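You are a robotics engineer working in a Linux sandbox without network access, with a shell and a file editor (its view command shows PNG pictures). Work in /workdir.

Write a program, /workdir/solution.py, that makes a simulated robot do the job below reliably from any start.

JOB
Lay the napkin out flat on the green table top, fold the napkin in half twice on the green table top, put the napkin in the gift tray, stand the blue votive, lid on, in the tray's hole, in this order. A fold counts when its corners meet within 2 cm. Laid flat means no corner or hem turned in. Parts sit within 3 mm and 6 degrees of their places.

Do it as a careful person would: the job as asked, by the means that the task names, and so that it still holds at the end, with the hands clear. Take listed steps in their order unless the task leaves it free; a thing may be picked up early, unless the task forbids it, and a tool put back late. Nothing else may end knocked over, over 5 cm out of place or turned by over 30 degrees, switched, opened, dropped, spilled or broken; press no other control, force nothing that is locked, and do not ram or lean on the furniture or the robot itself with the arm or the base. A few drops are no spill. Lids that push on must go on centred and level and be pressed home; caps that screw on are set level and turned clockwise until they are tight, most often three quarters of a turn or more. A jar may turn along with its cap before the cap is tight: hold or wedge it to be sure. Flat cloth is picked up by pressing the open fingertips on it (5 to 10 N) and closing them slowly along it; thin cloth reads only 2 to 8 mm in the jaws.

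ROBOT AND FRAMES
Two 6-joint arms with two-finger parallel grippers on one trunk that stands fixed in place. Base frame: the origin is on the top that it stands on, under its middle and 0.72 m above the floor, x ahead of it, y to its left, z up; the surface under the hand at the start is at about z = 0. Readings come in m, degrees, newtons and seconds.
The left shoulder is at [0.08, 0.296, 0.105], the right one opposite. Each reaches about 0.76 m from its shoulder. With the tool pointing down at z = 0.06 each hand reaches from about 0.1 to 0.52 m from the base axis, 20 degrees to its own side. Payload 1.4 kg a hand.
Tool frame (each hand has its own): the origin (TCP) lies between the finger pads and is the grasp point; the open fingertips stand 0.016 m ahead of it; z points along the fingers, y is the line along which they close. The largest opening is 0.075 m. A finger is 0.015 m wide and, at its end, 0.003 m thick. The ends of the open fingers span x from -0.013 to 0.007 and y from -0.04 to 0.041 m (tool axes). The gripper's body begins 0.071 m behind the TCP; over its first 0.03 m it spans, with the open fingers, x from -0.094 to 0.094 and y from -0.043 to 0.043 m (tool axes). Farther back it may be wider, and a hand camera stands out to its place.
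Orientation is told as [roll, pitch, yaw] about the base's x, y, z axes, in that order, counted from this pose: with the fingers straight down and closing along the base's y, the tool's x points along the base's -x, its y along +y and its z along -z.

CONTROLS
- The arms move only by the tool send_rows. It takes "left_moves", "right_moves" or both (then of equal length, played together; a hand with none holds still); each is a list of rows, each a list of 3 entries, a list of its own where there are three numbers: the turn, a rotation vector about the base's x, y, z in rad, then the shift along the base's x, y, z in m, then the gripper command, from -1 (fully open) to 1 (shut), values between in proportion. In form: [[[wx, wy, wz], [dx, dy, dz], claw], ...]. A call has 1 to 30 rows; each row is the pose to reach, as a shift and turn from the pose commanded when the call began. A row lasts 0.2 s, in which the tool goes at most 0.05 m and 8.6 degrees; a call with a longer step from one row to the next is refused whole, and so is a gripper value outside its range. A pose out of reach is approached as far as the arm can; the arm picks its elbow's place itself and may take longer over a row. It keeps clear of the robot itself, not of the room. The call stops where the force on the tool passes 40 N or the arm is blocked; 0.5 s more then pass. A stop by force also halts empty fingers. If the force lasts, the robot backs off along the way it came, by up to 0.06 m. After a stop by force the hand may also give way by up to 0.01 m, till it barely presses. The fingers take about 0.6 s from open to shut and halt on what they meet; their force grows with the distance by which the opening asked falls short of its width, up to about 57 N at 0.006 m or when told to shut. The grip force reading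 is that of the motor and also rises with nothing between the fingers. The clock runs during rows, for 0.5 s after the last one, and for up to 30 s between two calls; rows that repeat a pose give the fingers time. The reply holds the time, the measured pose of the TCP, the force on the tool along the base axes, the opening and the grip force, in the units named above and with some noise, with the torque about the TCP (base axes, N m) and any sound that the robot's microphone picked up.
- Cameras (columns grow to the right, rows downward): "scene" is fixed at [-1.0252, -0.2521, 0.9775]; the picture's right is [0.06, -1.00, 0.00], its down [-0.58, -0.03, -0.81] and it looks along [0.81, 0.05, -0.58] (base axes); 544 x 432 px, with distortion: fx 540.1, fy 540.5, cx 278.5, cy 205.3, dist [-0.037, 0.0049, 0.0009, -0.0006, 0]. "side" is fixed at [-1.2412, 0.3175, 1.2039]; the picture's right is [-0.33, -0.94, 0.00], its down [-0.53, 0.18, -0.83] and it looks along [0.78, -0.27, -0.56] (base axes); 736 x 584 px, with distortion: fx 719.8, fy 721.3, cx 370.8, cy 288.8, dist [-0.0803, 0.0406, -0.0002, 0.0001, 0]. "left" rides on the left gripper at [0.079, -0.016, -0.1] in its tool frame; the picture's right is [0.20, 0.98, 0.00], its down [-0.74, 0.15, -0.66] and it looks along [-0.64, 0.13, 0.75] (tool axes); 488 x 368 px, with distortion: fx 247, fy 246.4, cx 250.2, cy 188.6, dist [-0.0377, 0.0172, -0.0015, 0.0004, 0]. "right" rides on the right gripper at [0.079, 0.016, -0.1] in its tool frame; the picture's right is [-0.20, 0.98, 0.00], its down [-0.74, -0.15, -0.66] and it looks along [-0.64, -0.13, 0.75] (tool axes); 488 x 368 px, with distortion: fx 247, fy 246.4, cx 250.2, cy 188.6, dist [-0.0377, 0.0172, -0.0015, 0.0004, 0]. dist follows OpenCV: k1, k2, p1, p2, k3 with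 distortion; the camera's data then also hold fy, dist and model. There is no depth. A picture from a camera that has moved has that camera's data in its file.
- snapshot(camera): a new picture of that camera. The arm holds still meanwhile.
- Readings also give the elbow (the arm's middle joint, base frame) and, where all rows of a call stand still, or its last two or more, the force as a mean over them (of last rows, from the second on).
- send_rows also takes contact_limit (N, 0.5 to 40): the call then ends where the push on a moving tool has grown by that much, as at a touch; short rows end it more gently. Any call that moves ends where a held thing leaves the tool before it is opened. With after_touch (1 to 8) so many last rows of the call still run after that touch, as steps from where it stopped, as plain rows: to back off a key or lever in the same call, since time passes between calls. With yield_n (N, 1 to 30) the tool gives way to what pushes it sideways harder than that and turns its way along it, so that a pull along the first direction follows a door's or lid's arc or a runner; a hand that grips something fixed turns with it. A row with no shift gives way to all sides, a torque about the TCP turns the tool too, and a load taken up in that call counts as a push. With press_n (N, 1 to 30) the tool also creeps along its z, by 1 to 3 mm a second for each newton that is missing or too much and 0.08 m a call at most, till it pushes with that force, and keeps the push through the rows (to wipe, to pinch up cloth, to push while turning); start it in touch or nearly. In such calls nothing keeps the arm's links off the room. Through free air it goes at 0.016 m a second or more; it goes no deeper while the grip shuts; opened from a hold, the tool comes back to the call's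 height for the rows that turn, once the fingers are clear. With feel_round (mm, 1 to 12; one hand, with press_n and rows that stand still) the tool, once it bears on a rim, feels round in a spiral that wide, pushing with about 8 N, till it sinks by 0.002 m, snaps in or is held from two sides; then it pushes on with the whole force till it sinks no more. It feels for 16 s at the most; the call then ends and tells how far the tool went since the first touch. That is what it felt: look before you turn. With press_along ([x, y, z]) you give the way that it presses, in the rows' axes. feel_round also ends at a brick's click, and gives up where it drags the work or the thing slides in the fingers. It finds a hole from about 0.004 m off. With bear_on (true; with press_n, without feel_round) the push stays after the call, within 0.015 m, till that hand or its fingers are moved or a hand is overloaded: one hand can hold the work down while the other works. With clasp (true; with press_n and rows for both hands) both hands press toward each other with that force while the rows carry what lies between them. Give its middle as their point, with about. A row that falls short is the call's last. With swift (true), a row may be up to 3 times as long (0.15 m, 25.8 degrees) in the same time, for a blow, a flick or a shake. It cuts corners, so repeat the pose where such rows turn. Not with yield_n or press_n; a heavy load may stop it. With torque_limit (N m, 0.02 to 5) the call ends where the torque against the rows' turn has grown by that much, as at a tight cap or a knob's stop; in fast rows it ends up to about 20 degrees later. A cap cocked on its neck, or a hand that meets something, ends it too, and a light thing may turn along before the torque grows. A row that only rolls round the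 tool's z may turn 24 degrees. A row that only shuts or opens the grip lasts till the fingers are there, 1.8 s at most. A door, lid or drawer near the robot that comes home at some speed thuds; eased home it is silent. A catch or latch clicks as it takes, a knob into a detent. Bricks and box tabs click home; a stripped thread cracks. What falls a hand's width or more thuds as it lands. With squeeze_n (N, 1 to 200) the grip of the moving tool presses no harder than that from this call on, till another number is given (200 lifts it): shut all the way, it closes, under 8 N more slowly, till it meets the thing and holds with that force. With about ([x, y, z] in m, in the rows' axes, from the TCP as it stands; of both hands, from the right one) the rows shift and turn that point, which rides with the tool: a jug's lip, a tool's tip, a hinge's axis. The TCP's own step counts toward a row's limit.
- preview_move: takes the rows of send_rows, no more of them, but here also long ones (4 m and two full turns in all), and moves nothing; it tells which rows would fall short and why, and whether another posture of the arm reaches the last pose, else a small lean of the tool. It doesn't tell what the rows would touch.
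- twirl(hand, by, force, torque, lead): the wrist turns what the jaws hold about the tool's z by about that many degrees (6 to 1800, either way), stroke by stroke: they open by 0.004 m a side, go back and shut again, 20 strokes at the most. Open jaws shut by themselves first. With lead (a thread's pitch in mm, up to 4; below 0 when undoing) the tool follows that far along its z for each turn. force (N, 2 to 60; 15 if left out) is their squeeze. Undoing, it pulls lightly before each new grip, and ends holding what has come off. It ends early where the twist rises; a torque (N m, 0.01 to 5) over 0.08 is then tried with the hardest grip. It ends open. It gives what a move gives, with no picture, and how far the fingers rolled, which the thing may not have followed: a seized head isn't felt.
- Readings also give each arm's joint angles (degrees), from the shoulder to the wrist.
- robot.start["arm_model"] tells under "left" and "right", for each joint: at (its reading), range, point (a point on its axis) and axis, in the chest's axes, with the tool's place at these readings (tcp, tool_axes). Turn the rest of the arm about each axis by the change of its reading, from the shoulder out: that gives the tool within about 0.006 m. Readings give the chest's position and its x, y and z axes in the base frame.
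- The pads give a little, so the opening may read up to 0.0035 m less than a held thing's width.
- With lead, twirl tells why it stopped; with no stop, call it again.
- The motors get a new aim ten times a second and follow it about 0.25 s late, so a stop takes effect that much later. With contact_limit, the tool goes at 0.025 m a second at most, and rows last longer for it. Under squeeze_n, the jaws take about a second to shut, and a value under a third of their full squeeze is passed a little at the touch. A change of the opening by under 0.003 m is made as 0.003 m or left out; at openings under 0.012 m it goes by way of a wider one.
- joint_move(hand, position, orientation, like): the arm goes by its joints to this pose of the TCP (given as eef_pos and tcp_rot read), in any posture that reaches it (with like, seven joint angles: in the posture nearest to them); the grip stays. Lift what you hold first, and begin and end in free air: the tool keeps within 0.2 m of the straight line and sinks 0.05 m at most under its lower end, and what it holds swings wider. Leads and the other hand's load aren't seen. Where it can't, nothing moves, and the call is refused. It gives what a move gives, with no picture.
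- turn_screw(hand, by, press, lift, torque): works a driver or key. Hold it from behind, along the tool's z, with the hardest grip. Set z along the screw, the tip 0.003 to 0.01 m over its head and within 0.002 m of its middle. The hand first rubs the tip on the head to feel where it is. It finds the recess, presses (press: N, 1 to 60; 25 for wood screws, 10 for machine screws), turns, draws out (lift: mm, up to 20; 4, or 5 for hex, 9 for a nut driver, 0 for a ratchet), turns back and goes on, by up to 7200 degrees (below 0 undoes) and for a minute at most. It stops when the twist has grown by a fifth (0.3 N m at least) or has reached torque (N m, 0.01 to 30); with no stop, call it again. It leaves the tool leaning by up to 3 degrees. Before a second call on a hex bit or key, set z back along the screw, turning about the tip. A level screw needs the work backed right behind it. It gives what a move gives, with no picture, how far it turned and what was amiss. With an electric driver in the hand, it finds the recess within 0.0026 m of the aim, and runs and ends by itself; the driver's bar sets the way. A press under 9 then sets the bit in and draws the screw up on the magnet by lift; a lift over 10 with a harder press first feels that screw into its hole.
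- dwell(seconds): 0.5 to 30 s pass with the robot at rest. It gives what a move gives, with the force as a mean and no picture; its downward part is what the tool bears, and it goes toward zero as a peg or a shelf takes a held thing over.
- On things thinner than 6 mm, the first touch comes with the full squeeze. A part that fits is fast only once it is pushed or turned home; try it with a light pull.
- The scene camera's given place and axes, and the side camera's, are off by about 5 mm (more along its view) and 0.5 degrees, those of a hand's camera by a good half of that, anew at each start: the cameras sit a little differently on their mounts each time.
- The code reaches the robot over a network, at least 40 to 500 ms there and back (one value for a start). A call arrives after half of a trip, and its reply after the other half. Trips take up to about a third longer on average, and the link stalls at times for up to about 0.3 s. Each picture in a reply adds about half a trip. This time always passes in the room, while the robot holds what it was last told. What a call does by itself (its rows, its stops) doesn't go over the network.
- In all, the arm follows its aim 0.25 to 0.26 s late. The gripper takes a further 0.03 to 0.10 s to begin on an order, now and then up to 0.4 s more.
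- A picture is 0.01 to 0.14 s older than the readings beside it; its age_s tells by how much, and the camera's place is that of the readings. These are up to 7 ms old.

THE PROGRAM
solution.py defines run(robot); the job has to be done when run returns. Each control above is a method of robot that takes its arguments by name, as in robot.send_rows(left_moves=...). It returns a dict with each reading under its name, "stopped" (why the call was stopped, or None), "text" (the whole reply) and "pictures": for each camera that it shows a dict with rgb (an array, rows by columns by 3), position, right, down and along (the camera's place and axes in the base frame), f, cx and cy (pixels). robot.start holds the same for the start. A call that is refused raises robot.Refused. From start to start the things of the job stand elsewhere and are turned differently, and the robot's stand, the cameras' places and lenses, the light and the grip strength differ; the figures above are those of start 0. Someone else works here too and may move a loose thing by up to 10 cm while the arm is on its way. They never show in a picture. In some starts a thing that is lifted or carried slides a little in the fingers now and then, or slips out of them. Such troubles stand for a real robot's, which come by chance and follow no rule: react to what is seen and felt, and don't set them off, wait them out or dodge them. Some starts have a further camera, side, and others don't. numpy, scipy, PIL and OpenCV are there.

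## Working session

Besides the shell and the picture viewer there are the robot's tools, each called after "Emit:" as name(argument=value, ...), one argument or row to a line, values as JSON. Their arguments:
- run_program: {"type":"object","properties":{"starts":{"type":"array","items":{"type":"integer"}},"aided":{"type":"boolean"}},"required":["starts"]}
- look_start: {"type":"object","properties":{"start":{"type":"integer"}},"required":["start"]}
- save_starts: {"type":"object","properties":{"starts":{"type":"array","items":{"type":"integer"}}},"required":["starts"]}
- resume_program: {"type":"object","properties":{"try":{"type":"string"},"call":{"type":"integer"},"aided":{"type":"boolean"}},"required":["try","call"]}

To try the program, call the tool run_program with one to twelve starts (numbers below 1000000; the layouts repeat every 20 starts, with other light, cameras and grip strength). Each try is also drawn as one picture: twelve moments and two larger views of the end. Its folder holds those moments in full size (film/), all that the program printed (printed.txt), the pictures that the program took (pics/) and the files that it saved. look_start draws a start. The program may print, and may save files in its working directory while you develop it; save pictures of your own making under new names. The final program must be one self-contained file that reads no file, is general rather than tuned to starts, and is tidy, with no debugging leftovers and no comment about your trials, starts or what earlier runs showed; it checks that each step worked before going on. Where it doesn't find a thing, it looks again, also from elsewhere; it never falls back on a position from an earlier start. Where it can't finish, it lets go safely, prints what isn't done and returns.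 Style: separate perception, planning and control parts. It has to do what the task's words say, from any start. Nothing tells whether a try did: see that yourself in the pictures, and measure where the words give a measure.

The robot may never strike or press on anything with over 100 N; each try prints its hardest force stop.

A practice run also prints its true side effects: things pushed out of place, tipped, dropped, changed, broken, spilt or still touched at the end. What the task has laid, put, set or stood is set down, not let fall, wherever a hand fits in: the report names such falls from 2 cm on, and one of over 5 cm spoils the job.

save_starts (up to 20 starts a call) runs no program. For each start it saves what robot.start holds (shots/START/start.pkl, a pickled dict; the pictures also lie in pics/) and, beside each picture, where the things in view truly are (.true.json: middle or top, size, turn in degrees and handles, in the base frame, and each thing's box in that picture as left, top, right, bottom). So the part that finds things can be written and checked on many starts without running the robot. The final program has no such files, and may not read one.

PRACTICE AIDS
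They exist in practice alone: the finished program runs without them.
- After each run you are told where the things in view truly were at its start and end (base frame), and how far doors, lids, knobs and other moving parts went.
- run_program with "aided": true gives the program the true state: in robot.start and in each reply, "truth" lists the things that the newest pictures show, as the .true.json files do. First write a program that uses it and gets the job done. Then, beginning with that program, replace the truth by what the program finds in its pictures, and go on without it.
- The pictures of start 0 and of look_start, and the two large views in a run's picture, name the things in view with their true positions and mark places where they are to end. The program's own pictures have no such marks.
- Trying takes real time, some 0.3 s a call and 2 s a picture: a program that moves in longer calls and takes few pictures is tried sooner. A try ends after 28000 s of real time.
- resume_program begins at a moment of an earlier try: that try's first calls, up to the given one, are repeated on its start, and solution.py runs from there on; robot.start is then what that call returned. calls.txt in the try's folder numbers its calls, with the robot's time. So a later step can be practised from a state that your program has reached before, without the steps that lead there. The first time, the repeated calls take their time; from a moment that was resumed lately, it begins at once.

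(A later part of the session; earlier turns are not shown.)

```bash
cd /workdir; wc -l src/*.py; free -m; ls runs | tail -15
```

```text
    98 src/a_head.py
   253 src/b_kin.py
   210 src/c_motion.py
    82 src/d_camera.py
    46 src/e_viewplan.py
   107 src/f_colour.py
   123 src/g_calib.py
    58 src/h_eyes.py
   284 src/i_cloth.py
   181 src/i_things.py
   105 src/j_grip.py
   186 src/k_flatplan.py
   118 src/k_foldplan.py
    40 src/k_partplan.py
   201 src/m_hands.py
   144 src/n_parts.py
   196 src/p_job.py
  2432 total
               total        used        free      shared  buff/cache   available
Mem:            3984         344        3306          13         561        3640
Swap:              0           0           0
081_start124
081_start125
082_start114
083_start126
083_start127
083_start128
083_start129
083_start130
083_start131
083_start132
083_start133
083_start134
083_start135
083_start136
083_start137
```

```bash
cd /workdir; cat src/p_job.py; cat /tmp/w/driver.py
```

```text
class Job:
    """The steps of the job, each checked by looking. `to_do` lists what is not done yet."""

    ROUNDS, TRIES = 24, 4

    def __init__(self, motion, eyes):
        self.motion, self.eyes = motion, eyes
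        self.hands, self.parts = Hands(motion, eyes), Parts(motion, eyes)
        self.tray = self.votive = self.lid = None
        self.rounds_left = self.ROUNDS
        self.steps_done = 0

    STEPS = ("lay the napkin out flat", "fold it in half", "fold it in half again", "put it in the tray",
             "put the lid on the votive", "stand the votive in the tray's hole")

    def do(self):
        napkin = self.survey_anew()
        while napkin:
            napkin = self.fold_into_tray(self.lay_out(napkin))
        self.put_lid_on()
        self.stand_votive()

    def done(self, count):
        self.steps_done = count
        print(f"{self.motion.reply['clock']:.0f} s, done: {self.STEPS[count - 1]}")

    def clear_hands(self):
        """Lowers whatever is still held till it bears on something, lets go and takes the hands away."""
        motion = self.motion
        shut = [h for h in HANDS if motion.opening[h] == 0]
        if shut:
            motion.go({h: Move(at_height(motion.aim(h)[0], 0.01)) for h in shut}, contact_limit=8, slack=0.06)
            motion.go({h: Move(opening=FULL_OPENING) for h in shut}, least_rows=3)
        for hand in HANDS:
            self.hands.park(hand)

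    def survey(self, region):
        """Looks at the napkin, which is expected in that region, until its whole outline has been seen."""
        middle = region[:, 1].mean()
        napkin = ClothMap([0.2, middle], 0.4, self.eyes.open_table)
        targets = {h: region[SIGN[h] * (region[:, 1] - middle) > -0.03] for h in HANDS}
        for count in range(4):
            for view in self.eyes.look(targets):
                napkin.add(view)
            rim = napkin.unseen_rim()
            if napkin.area < 0.004:
                targets = {h: disc_points([0.2, middle + SIGN[h] * (0.1 + 0.08 * count)], 0.22) for h in HANDS}
            elif len(rim) < 60:
                break
            else:
                targets = {self.parts.nearest_hand(np.median(rim, axis=0)): rim[::len(rim) // 24]}
        if napkin.area < 0.004:
            raise Unfinished("the napkin was not found")
        return napkin

    def survey_anew(self):
        """Looks at the napkin where the scene camera sees it, or else between the arms."""
        points = self.parts.see("scene").napkin_points(0.02)
        return self.survey(disc_points(np.median(points, axis=0) if len(points) > 60 else [0.2, 0.0], 0.17))

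    def spread_out(self, napkin, tried, end=None):
        """One round of spreading, by the napkin's end in the direction `end` if that is given.
        Returns the napkin as it then lies, and the holds that are not worth trying next."""
        self.steps_done, self.rounds_left = 0, self.rounds_left - 1
        if self.rounds_left < 0:
            raise Unfinished("the napkin would not come right")
        arms = self.motion.arms
        streak = end and best_streak(napkin, arms, tried, [end])
        spread = None if streak else best_spread(napkin, arms, tried)
        streak = None if spread else streak or best_streak(napkin, arms, tried)
        if not spread and not streak:
            raise Unfinished("the napkin is out of reach")
        if spread and self.hands.spread(spread, napkin):
            return self.survey(spread.region()), [spread.lay.places(min(spread.widest, SIDE))]
        if streak and self.hands.streak(*streak, napkin):
            return self.survey(disc_points([0.22, 0.0], 0.2)), []
        return self.survey_anew(), tried + [[hold.point for hold in spread.holds] if spread else [streak[1].place]]

    def lay_out(self, napkin):
        tried = []
        while not napkin.lies_neat(0):
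            napkin, tried = self.spread_out(napkin, tried)
        self.done(1)
        return napkin

    def fold_into_tray(self, napkin):
        """Folds the flat napkin twice and puts it in the tray. A step is tried again while the napkin lies as before it.
        If one goes wrong, the napkin is opened again and returned as it then lies."""
        for folds, plan in enumerate((first_fold, second_fold)):
            for count in range(self.TRIES):
                fold = plan(napkin, 0.006 * count)
                napkin = self.survey(fold.region()) if self.hands.fold(fold, napkin) else self.survey_anew()
                if not napkin.lies_neat(folds):
                    break
            if not napkin.lies_neat(folds + 1):
                return self.open_up(napkin)
            self.done(folds + 2)
        for _ in range(self.TRIES):
            if self.put_in_tray(napkin):
                return self.done(4)
            napkin = self.survey_anew()
            if not napkin.lies_neat(2):
                break
        return self.open_up(napkin)

    def open_up(self, napkin):
        """Takes a badly folded napkin by the corners of its top layer, which the folds leave on its far side, to the left."""
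        if napkin.area < 0.36 * SIDE ** 2:
            return self.spread_out(napkin, [], end=np.pi / 4)[0]
        return self.spread_out(napkin, [napkin.quadrangle()[::3]] * 3)[0]

    def find_tray(self):
        self.tray, view = self.parts.search("tray", lambda view: view.tray(), 0.15, self.tray)
        return view

    def see_tray(self, view):
        self.tray = view.tray(self.tray) or view.tray() or self.tray
        return self.tray

    def put_in_tray(self, napkin):
        """Returns whether the napkin is then seen in the tray."""
        self.find_tray()
        hand = self.parts.nearest_hand(self.tray.place)
        self.hands.park(OTHER[hand])
        delivery = Delivery(self.motion.arms[hand], napkin.quadrangle(), self.tray)
        if delivery.slide:
            self.hands.slide(hand, delivery, napkin)
            napkin = self.survey(disc_points(delivery.slide_end.point[:2] - 0.065 * heading(delivery.yaw), 0.12))
            self.hands.park(OTHER[hand])
            delivery = Delivery(self.motion.arms[hand], napkin.quadrangle(), self.tray)
        self.hands.deliver(hand, delivery, napkin, self.tray, lambda: self.see_tray(self.parts.see(hand)))
        return self.find_tray().holds_napkin(self.tray)

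    def move_part(self, shape, pose, fin_yaw, target, clear, hover, force, home):
        """Takes the lid or the votive and seats it at the place that `target` tells, from a picture or from memory.
        Returns whether it has been let go there."""
        parts, hand = self.parts, self.parts.nearest_hand(pose.place)
        cost, q = part_grip(self.motion.arms[hand], shape, pose, fin_yaw)
        held = parts.take(hand, shape, pose, q) if np.isfinite(cost) else None
        if held is None:
            return False
        for _ in range(3):
            if parts.carry(hand, shape, held, target(None), clear):
                held, place = parts.lower(hand, shape, held, target, [hover, hover])
                if place is not None and parts.seat(hand, held, place, force, home):
                    parts.let_go(hand, shape)
                    return True
            if not parts.holds(hand, shape):
                break
        parts.set_back(hand, shape, held, pose.place)
        return False

    def lid_seat(self, view):
        found = view and (view.round_thing_near(VOTIVE, self.votive) or view.round_thing(VOTIVE))
        self.votive = found or self.votive
        return self.votive.place + UP * LID_SEAT if found or not view else None

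    def hole_floor(self, view):
        hole = view and view.hole(self.see_tray(view))
        return (hole.place if hole else self.tray.at(HOLE_MIDDLE)) + UP * (TRAY_FLOOR - HOLE_MIDDLE[2])

    def put_lid_on(self):
        parts = self.parts
        for _ in range(self.TRIES):
            self.votive = parts.search("votive", lambda view: view.round_thing(VOTIVE), 0.03, self.votive)[0]
            self.lid, view = parts.search("lid", lambda view: view.round_thing(LID), 0.03, self.lid)
            if self.move_part(LID, self.lid, view.fin_yaw(self.lid), self.lid_seat, 0.088, 0.02, 10, -0.002):
                shut = parts.see(parts.nearest_hand(self.votive.place)).round_thing_near(SHUT_VOTIVE, self.votive)
                if shut:
                    self.votive = shut
                    return self.done(5)
        raise Unfinished("the lid would not go on")

    def stand_votive(self):
        parts = self.parts
        for _ in range(self.TRIES):
            self.find_tray()
            self.votive = parts.search("votive", lambda view: view.round_thing(SHUT_VOTIVE), 0.03, self.votive)[0]
            if self.move_part(SHUT_VOTIVE, self.votive, None, self.hole_floor, 0.058, 0.036, 6, 0.005):
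                view = parts.see(parts.nearest_hand(self.tray.place))
                place = self.hole_floor(None)
                standing = view.round_thing_near(SHUT_VOTIVE, Pose(place))
                if standing and np.linalg.norm(standing.place - place) < 0.01:
                    return self.done(6)
        raise Unfinished("the votive would not go into the hole")


def run(robot):
    motion = Motion(robot, robot.start["arm_model"])
    job = Job(motion, Eyes(motion, robot.start))
    try:
        job.do()
    except (Unfinished, robot.Refused) as trouble:
        print(f"Giving up: {trouble}. Not done: {'; '.join(job.STEPS[job.steps_done:])}.")
    finally:
        job.clear_hands()
import sys; sys.path.insert(0,'/workdir/lib')
from x import *
import traceback
LIMIT=430
def run(robot):
    J=setup(robot);J.diagnose=False
    def late(*a,**k):
        if J.motion.reply['clock']>LIMIT:raise Unfinished('time')
    wrapm(J,'spread_out',None,late);fails=[0]
    def stuck(r,*a,**k):
        fails[0]=fails[0]+1 if r else 0
        if fails[0]>4:raise Unfinished('stuck')
    wrapm(J.motion,'travel',stuck)
    try: J.do()
    except Unfinished as e: log('UNFINISHED',e)
    except Exception: log(traceback.format_exc())
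    fails[0]=-9;J.clear_hands();log('END',J.steps_done,J.clock())
```

```bash
cd /workdir; cat src/a_head.py src/i_cloth.py
```

```text
import itertools

import cv2
import numpy as np
from scipy import ndimage
from scipy.spatial.distance import cdist
from scipy.spatial.transform import Rotation

HANDS = ("left", "right")
OTHER = {"left": "right", "right": "left"}
SIGN = {"left": 1, "right": -1}
JOINTS = [0, 1, 3, 4, 5, 6]        # the readings list one more joint, which is fixed
TOOL_DOWN = np.diag([-1.0, 1.0, -1.0])
UP = np.array([0.0, 0.0, 1.0])
TIP = np.array([-0.002, 0.0, 0.016])   # middle of the fingertips, tool frame
FINGER_WIDTH = 0.015
FULL_OPENING = 0.075


class Unfinished(Exception):
    """A step of the job could not be done."""


def turn(vector):
    return Rotation.from_rotvec(vector).as_matrix()


def turn_vector(matrix):
    return Rotation.from_matrix(matrix).as_rotvec()


def unit(v):
    v = np.asarray(v, float)
    return v / (np.linalg.norm(v) + 1e-12)


def heading(angle):
    return np.array([np.cos(angle), np.sin(angle)])


def bearing(v):
    return float(np.arctan2(v[1], v[0]))


def left_of(v):
    return np.array([-v[1], v[0]])


def crossing(a, along_a, b, along_b):
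    return a + along_a * np.linalg.solve(np.c_[along_a, along_b], b - a)[0]


def wrap(angle, period=2 * np.pi):
    return (angle + period / 2) % period - period / 2


def at_height(xy, z):
    return np.array([xy[0], xy[1], z], float)


def tool_axes(yaw, lean=(0.0, 0.0)):
    """Fingers down, turned by yaw, then leant so that they point toward `lean` (its length in rad)."""
    return turn([lean[1], -lean[0], 0.0]) @ turn(UP * yaw) @ TOOL_DOWN


def yaw_of(axes):
    """The yaw of the tool once its lean is taken out."""
    tilt = unit(np.cross(-UP, axes[:, 2])) * np.arccos(np.clip(-axes[2, 2], -1, 1))
    return bearing(-(turn(-tilt) @ axes)[:, 0])


def claw_for(opening):
    return float(np.clip(1.0 - 2.0 * opening / FULL_OPENING, -1.0, 1.0))


def tip_over(xy, z, axes):
    """Where the middle of the fingertips is when their lowest part is above `xy` at height z."""
    return at_height(xy, z) + axes[:, 0] * np.clip(axes[2, 0] / 0.2, -1, 1) * FINGER_WIDTH / 2


class Pose:
    """Where a thing's underside is and how the thing is turned; `fit` is the share of its outline that was seen there."""

    def __init__(self, place, axes=np.eye(3), fit=0.0):
        self.place, self.axes, self.fit = np.array(place, float), axes, fit

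    def at(self, points):
        return self.place + np.asarray(points) @ self.axes.T

    def within(self, frame):
        return Pose(frame.axes.T @ (self.place - frame.place), frame.axes.T @ self.axes, self.fit)

    def carried_by(self, frame):
        return Pose(frame.at(self.place), frame.axes @ self.axes, self.fit)

    @property
    def tilt(self):
        return float(np.arccos(np.clip(self.axes[2, 2], -1, 1)))
SIDE, LAYER = 0.312, 0.0022              # the napkin, and how thick a layer of it lies
STRIPE_PERIOD, STRIPE_WIDTH = 0.039, 0.0097


class TopView:
    """A picture laid onto a level plane, one cell a millimetre; x runs along the columns."""

    CELL = 0.001

    def __init__(self, view, centre, reach, z=0.001):
        self.view, self.z = view, z
        self.origin = np.asarray(centre[:2], float) - reach
        steps = np.arange(0, 2 * reach, self.CELL)
        self.points = np.dstack(np.meshgrid(steps + self.origin[0], steps + self.origin[1], [z]))
        self.pixels = view.project(self.points).astype(np.float32)
        self.seen = view.shows(self.pixels)
        self.red = self.layer(view.colours.red)

    def layer(self, image):
        return cv2.remap(image, self.pixels, None, cv2.INTER_LINEAR)

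    def at(self, layer, xy):
        return sample_at(layer.astype(np.float32, copy=False), (np.asarray(xy) - self.origin) / self.CELL)

    def outline(self, mask):
        """The mask's outer contours, anticlockwise, with points a millimetre apart."""
        loops = []
        for contour in cv2.findContours(mask.astype(np.uint8), cv2.RETR_EXTERNAL, cv2.CHAIN_APPROX_NONE)[0]:
            if len(contour) > 40:
                points = ndimage.gaussian_filter1d(contour[::-1, 0] * self.CELL + self.origin, 1.2, axis=0, mode="wrap")
                arc = np.r_[0, np.cumsum(np.linalg.norm(np.diff(points, axis=0), axis=1))]
                even = np.arange(0, arc[-1], self.CELL)
                loops.append(np.c_[np.interp(even, arc, points[:, 0]), np.interp(even, arc, points[:, 1])])
        return loops


class Corner:
    """A pointed place of the cloth's outline. `sides` are the directions of its two edges, the
    cloth lying to the left of the first; `score` tells how much it looks like a corner of the napkin."""

    def __init__(self, point, sides, score, hem=None, hemmed_side=None, eye=None):
        self.point, self.sides, self.score = point, sides, score
        self.hem, self.hemmed_side = hem, hemmed_side     # white hem or not; the side that the stripes run along
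        self.eye = eye

    @property
    def inward(self):
        return unit(self.sides.sum(0))


class ClothView(TopView):
    """The napkin in one picture."""

    def __init__(self, view, centre, reach, open_table, z=0.001):
        super().__init__(view, centre, reach, z)
        self.seen &= open_table(self.points, view.place)
        self._mend_clipping()
        orange = (self.layer(view.colours.orange.astype(np.float32)) > 0.5) & self.seen
        orange = cv2.morphologyEx(orange.astype(np.uint8), cv2.MORPH_OPEN, np.ones((3, 3), np.uint8))
        near = cv2.distanceTransform(1 - orange, cv2.DIST_L2, 3) < 0.016 / self.CELL
        self.cloth = ndimage.binary_opening((self.red > 0.135) & near & self.seen, iterations=2)
        self.table = self.seen & (self.red < 0.135)
        self.area = self.cloth.sum() * self.CELL ** 2

    def _mend_clipping(self):
        """Where the picture clips, white stripes lose their hue, and glare on the table looks like them."""
        level = self.layer(self.view.colours.brightest)
        disc = cv2.getStructuringElement(cv2.MORPH_ELLIPSE, (17, 17))
        glare = cv2.morphologyEx(((level > 226) & (self.red < 0.3)).astype(np.uint8), cv2.MORPH_OPEN, disc)
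        glare = ndimage.binary_dilation(glare, iterations=6) & (self.red < 0.3)
        self.red = np.where(glare, 0.0, np.maximum(self.red, 0.25 * np.clip((level - 226) / 20, 0, 1))).astype(np.float32)

    def grain(self):
        """The stripes' direction, as complex numbers with four times its angle, so that along and across are alike."""
        slope = sum(ndimage.gaussian_filter(self.red, 1.5, order) * part for order, part in (((0, 1), 1), ((1, 0), 1j)))
        return slope ** 4 / (np.abs(slope) ** 2 + 1e-12) * ndimage.binary_erosion(self.cloth, iterations=6)

    def stripe_start(self, point, way):
        """Where a white stripe begins, going that way, if one does so close to the point; else the point."""
        steps = np.arange(-0.02, 0.03, 0.0005)
        band = point + steps[:, None, None] * way + np.linspace(-0.008, 0.008, 5)[:, None] * left_of(way)
        shown = self.at(self.cloth, band) + 1e-6
        red = np.average(self.at(self.red, band), axis=1, weights=shown)
        stripe, offsets = np.convolve(red, np.full(20, 0.05), "valid"), steps[:-19]
        start = int(np.argmin(np.where(np.abs(offsets) < 0.012, stripe, np.inf)))
        plain = shown.max(1)[start - 6:start + 26].min() > 0.5 and stripe[start] < min(stripe[start - 1], stripe[start + 1], np.median(red) - 0.2)
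        return point + offsets[start] * way if plain else point

    def edge_line(self, points):
        """A point and the direction of the line through a piece of outline, and how far the piece strays from it."""
        along = unit(points[-1] - points[0])
        outward, steps = np.array([along[1], -along[0]]), np.arange(-0.005, 0.0041, 0.0005)
        points = points + half_way(self.at(self.red, points[:, None] + steps[:, None] * outward), steps)[:, None] * outward
        middle = points.mean(0)
        direction = np.linalg.svd(points - middle, full_matrices=False)[2][0]
        direction *= np.sign(direction @ along)
        return middle, direction, float(np.std((points - middle) @ left_of(direction)))

    def corners(self):
        found = []
        for loop in self.outline(self.cloth):
            ahead, behind = np.roll(loop, -11, 0) - loop, np.roll(loop, 11, 0) - loop
            angle = (np.arctan2(behind[:, 1], behind[:, 0]) - np.arctan2(ahead[:, 1], ahead[:, 0])) % (2 * np.pi)
            for i in np.nonzero((angle == ndimage.minimum_filter1d(angle, 21, mode="wrap")) & (angle < np.radians(135)))[0]:
                around = np.roll(loop, 30 - i, 0)[:61]
                outside = loop[i] + 0.006 * np.array([heading(a) for a in np.linspace(0, 6.28, 12)])
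                if len(around) == 61 and self.at(self.seen, outside).min() > 0.5:
                    found.append(self._judge(around))
        return sorted(found, key=lambda c: -c.score)

    def _judge(self, around):
        """The corner at the middle of 61 points of outline."""
        (a, first, stray_a), (b, second, stray_b) = self.edge_line(around[35:50]), self.edge_line(around[11:26])
        sides, apex = np.array([first, -second]), around[30]
        angle = (bearing(sides[1]) - bearing(sides[0])) % (2 * np.pi)
        point = apex
        if np.radians(50) < angle < np.radians(140):
            point = crossing(a, first, b, second)
        blunt = max((apex - point) @ unit(sides.sum(0)) - 0.003, 0.0)
        if blunt > 0.003:
            point = apex
        steps = np.arange(0.003, 0.046, 0.0015)
        u, v = np.meshgrid(steps, steps, indexing="ij")
        patch = point + u[..., None] * sides[0] + v[..., None] * sides[1]
        red = self.at(self.red, patch)
        whiteness = np.clip((np.percentile(red, 75) * 0.93 - red) / 0.36, 0, 1)
        weight = np.exp(-(u * u + v * v) / (2 * 0.02 ** 2)) * self.at(self.seen, patch)
        missing = np.average(red < 0.135, weights=weight + 1e-9)
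        fits = []
        for hemmed_side, depth in enumerate((v, u)):
            for hem in (True, False):
                phase = wrap((depth if hem else -depth) - STRIPE_WIDTH / 2, STRIPE_PERIOD)
                phase = np.where(hem | (depth > STRIPE_WIDTH), phase, 1.0)
                white = np.clip((STRIPE_WIDTH / 2 - np.abs(phase)) / 0.004 + 0.5, 0, 1)
                fits.append((np.average(np.abs(white - whiteness), weights=weight + 1e-9), hem, hemmed_side))
        misfit, hem, hemmed_side = min(fits)
        faults = np.array([(angle - np.pi / 2) / np.radians(14), blunt / 0.002, max(stray_a, stray_b) / 0.0009,
                           misfit / 0.2, missing / 0.2])
        corner = Corner(point, sides, float(1 / (1 + 0.25 * faults @ faults) ** 2), hem, hemmed_side, self.view.place)
        corner.faults = faults
        return corner


class ClothMap:
    """The napkin as several pictures show it together."""

    def __init__(self, centre, reach, open_table):
        self.centre, self.reach, self.open_table = centre, reach, open_table
        self.views = []

    def add(self, view):
        latest = ClothView(view, self.centre, self.reach, self.open_table)
        self.views.append(latest)
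        self.table = np.any([v.table for v in self.views], axis=0)
        self.cloth = np.any([v.cloth for v in self.views], axis=0) & ~self.table
        if self.cloth.any():
            self.cloth &= largest_part(ndimage.binary_dilation(self.cloth, iterations=25))
        self.points = latest.points[self.cloth]
        self.area = self.cloth.sum() * latest.CELL ** 2

    def unseen_rim(self):
        """Points next to the cloth that no picture has shown yet."""
        grid = self.views[0]
        rim = ndimage.binary_dilation(self.cloth, iterations=10) & ~np.any([v.seen for v in self.views], axis=0)
        points = grid.points[rim]
        return points[self.open_table(points, np.array([0.2, 0.0, 1.0]))]

    def corners(self):
        """All pictures' corners, best first, each only once."""
        kept = []
        for corner in sorted((c for v in self.views for c in v.corners()), key=lambda c: -c.score):
            if all(np.linalg.norm(corner.point - k.point) > 0.014 for k in kept):
                kept.append(corner)
        return kept

    @property
    def squarish(self):
        return self.area > 0.68 * SIDE ** 2 and self.rectangle()[1] > 0.78

    def square_corners(self):
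        """The four corners of a napkin that lies nearly open, judged also by how well they fill out its quadrangle."""
        box, points, seen, found = self.quadrangle(), self.points[:, :2], self.corners(), []
        for i, vertex in enumerate(box):
            sides = np.array([unit(box[(i + 1) % 4] - vertex), unit(box[i - 1] - vertex)])
            depth = (points - vertex) @ unit(sides.sum(0))
            tip = points[depth < depth.min() + 0.002].mean(0)
            fill = 1 / (1 + (max(depth.min(), 0.0) / 0.012) ** 2)
            near = [c for c in seen if np.linalg.norm(c.point - tip) < 0.014 or c.score > 0.5 and np.linalg.norm(c.point - vertex) < 0.07]
            if near and near[0].score > 0.5:
                found.append(near[0])
            else:
                found.append(Corner(tip, sides, fill * (0.5 + 0.6 * (near[0].score if near else 0.0))))
        return found

    def edge_likeness(self, start, end):
        """From 0 to 1: whether the cloth lies to the left of that line, with its stripes along or across it."""
        along = unit(end - start)
        share, depth = ((self.views[0].points[..., :2] - start) @ direction for direction in (along, left_of(along)))
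        band = self.cloth & (depth > 0.0) & (depth < 0.05) & (share > 0.0) & (share < np.linalg.norm(end - start))
        grain = np.concatenate([view.grain()[band] for view in self.views])
        square = np.real(grain.sum() * np.exp(-4j * bearing(along))) / (np.abs(grain).sum() + 1e-9)
        return np.interp(square, [-0.5, 0.3], [0.4, 1.0]) * np.mean(depth[self.cloth] > -0.02) ** 1.5

    def edge_from(self, corner, side):
        """The outline from a corner on, along one of its sides, for as long as it leads away from it."""
        loops = self.views[0].outline(self.cloth)
        if not loops:
            return np.zeros((0, 2))
        loop = min(loops, key=lambda points: np.linalg.norm(points - corner.point, axis=1).min())[::1 - 2 * side]
        points = np.roll(loop, -np.argmin(np.linalg.norm(loop - corner.point, axis=1)), 0)[:340]
        distance = np.linalg.norm(points - corner.point, axis=1)
        astray = np.nonzero((np.maximum.accumulate(distance) > distance + 0.006)
                            | (distance < 0.8 * np.arange(len(points)) * TopView.CELL - 0.012))[0]
        return points[:astray[0]] if len(astray) else points

    def has_moved(self, view):
        """Whether a new picture shows bare table well inside the cloth's outline, which is vague for a heap."""
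        tolerance = 0.008 if self.rectangle()[1] > 0.88 else 0.024
        inside = cv2.distanceTransform(self.cloth.astype(np.uint8), cv2.DIST_L2, 3) > tolerance / TopView.CELL
        seen = ClothView(view, self.centre, self.reach, self.open_table)
        steep = np.linalg.norm(seen.points - view.place, axis=-1) < 1.7 * view.place[2]
        return np.sum(inside & steep & seen.table) > 300

    def rectangle(self):
        """The smallest rectangle round the cloth: its corners, anticlockwise, and the share that the cloth fills."""
        box = cv2.boxPoints(cv2.minAreaRect(self.points[:, :2].astype(np.float32) * 1000)).astype(float) / 1000
        box = box[np.argsort([bearing(p - box.mean(0)) for p in box])]
        return box, self.area / np.prod(np.linalg.norm(box[1:3] - box[:2], axis=1) + TopView.CELL)

    def side_points(self, start, end):
        """Points of the outline near that side of the rectangle as the pictures show them, and how much each is to be trusted."""
        outward, depths = -left_of(unit(end - start)), np.arange(-0.004, 0.04, 0.001)
        thickness, steps = LAYER * min(SIDE ** 2 / self.area, 4), np.arange(-0.005, 0.0041, 0.0005)
        points, weights = [], []
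        for station, view in itertools.product(np.linspace(start, end, 36)[3:-3], self.views):
            inside = view.at(self.cloth, station - depths[:, None] * outward) > 0.5
            line = station + (np.arange(0.012, -0.008, -0.001) - depths[np.argmax(inside)])[:, None] * outward
            cloth = view.at(view.cloth, line) > 0.5
            if inside.any() and cloth.any() and not cloth[0] and view.at(view.seen, line[3:]).min() > 0.5:
                edge = line[np.argmax(cloth)]
                slant = (edge - view.view.place[:2]) @ outward / view.view.place[2]
                shift = half_way(view.at(view.red, edge + steps[:, None] * outward)[None], steps)[0]
                points.append(edge + (shift - thickness * max(slant, 0.0)) * outward)
                weights.append(1 / (1 + (slant / 0.25) ** 2) ** 2)
        return np.array(points), np.array(weights)

    def side_line(self, start, end):
        """A point and the direction of the line along the outline near that side of the rectangle."""
        along, (points, weights) = unit(end - start), self.side_points(start, end)
        if len(points) < 8:
            return start, along
        run, depth, misses = (points - start) @ along, (points - start) @ left_of(along), 0.0
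        for _ in range(6):
            slope, offset = np.polyfit(run, depth, 1, w=np.sqrt(weights / np.hypot(misses, 0.001)))
            misses = depth - slope * run - offset
        return start + offset * left_of(along), unit(along + slope * left_of(along))

    def quadrangle(self):
        """Where the lines along the cloth's four sides meet: near right, far right, far left, near left."""
        box = self.rectangle()[0]
        lines = [self.side_line(start, end) for start, end in zip(box, np.roll(box, -1, 0))]
        return np.array([crossing(*lines[i - 1], *lines[i]) for i in range(4)])

    def stripe_way(self):
        """The direction from the whitest hem into the cloth. Going that way, a white stripe starts at the napkin's middle."""
        box, hems = self.quadrangle(), []
        for start, end in zip(box, np.roll(box, -1, 0)):
            inward = left_of(unit(end - start))
            band = np.linspace(start, end, 60)[6:-6, None] + np.arange(0.002, 0.009, 0.001)[:, None] * inward
            reds = np.concatenate([view.at(view.red, band)[view.at(view.cloth, band) > 0.5] for view in self.views])
            hems.append((reds.mean() if len(reds) else np.inf, inward))
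        return min(hems, key=lambda hem: hem[0])[1]

    def lies_neat(self, folds):
        """Whether the outline is that of the napkin lying flat with all its corners out, or with so many true folds."""
        size = SIDE * np.array([(1, 1), (0.5, 1), (0.5, 0.5)][folds])
        if not 0.953 < self.area / size.prod() < 1.25:
            return False
        box = self.quadrangle()
        sides = np.linalg.norm(box - np.roll(box, -1, 0), axis=1).reshape(2, 2)
        if np.abs(sides - size).max() > (0.021, 0.018, 0.02)[folds]:
            return False
        corners = [c.point for c in self.corners() if c.score > 0.15]
        return folds > 0 or len(corners) >= 4 and cdist(box, corners).min(1).max() < 0.016
```

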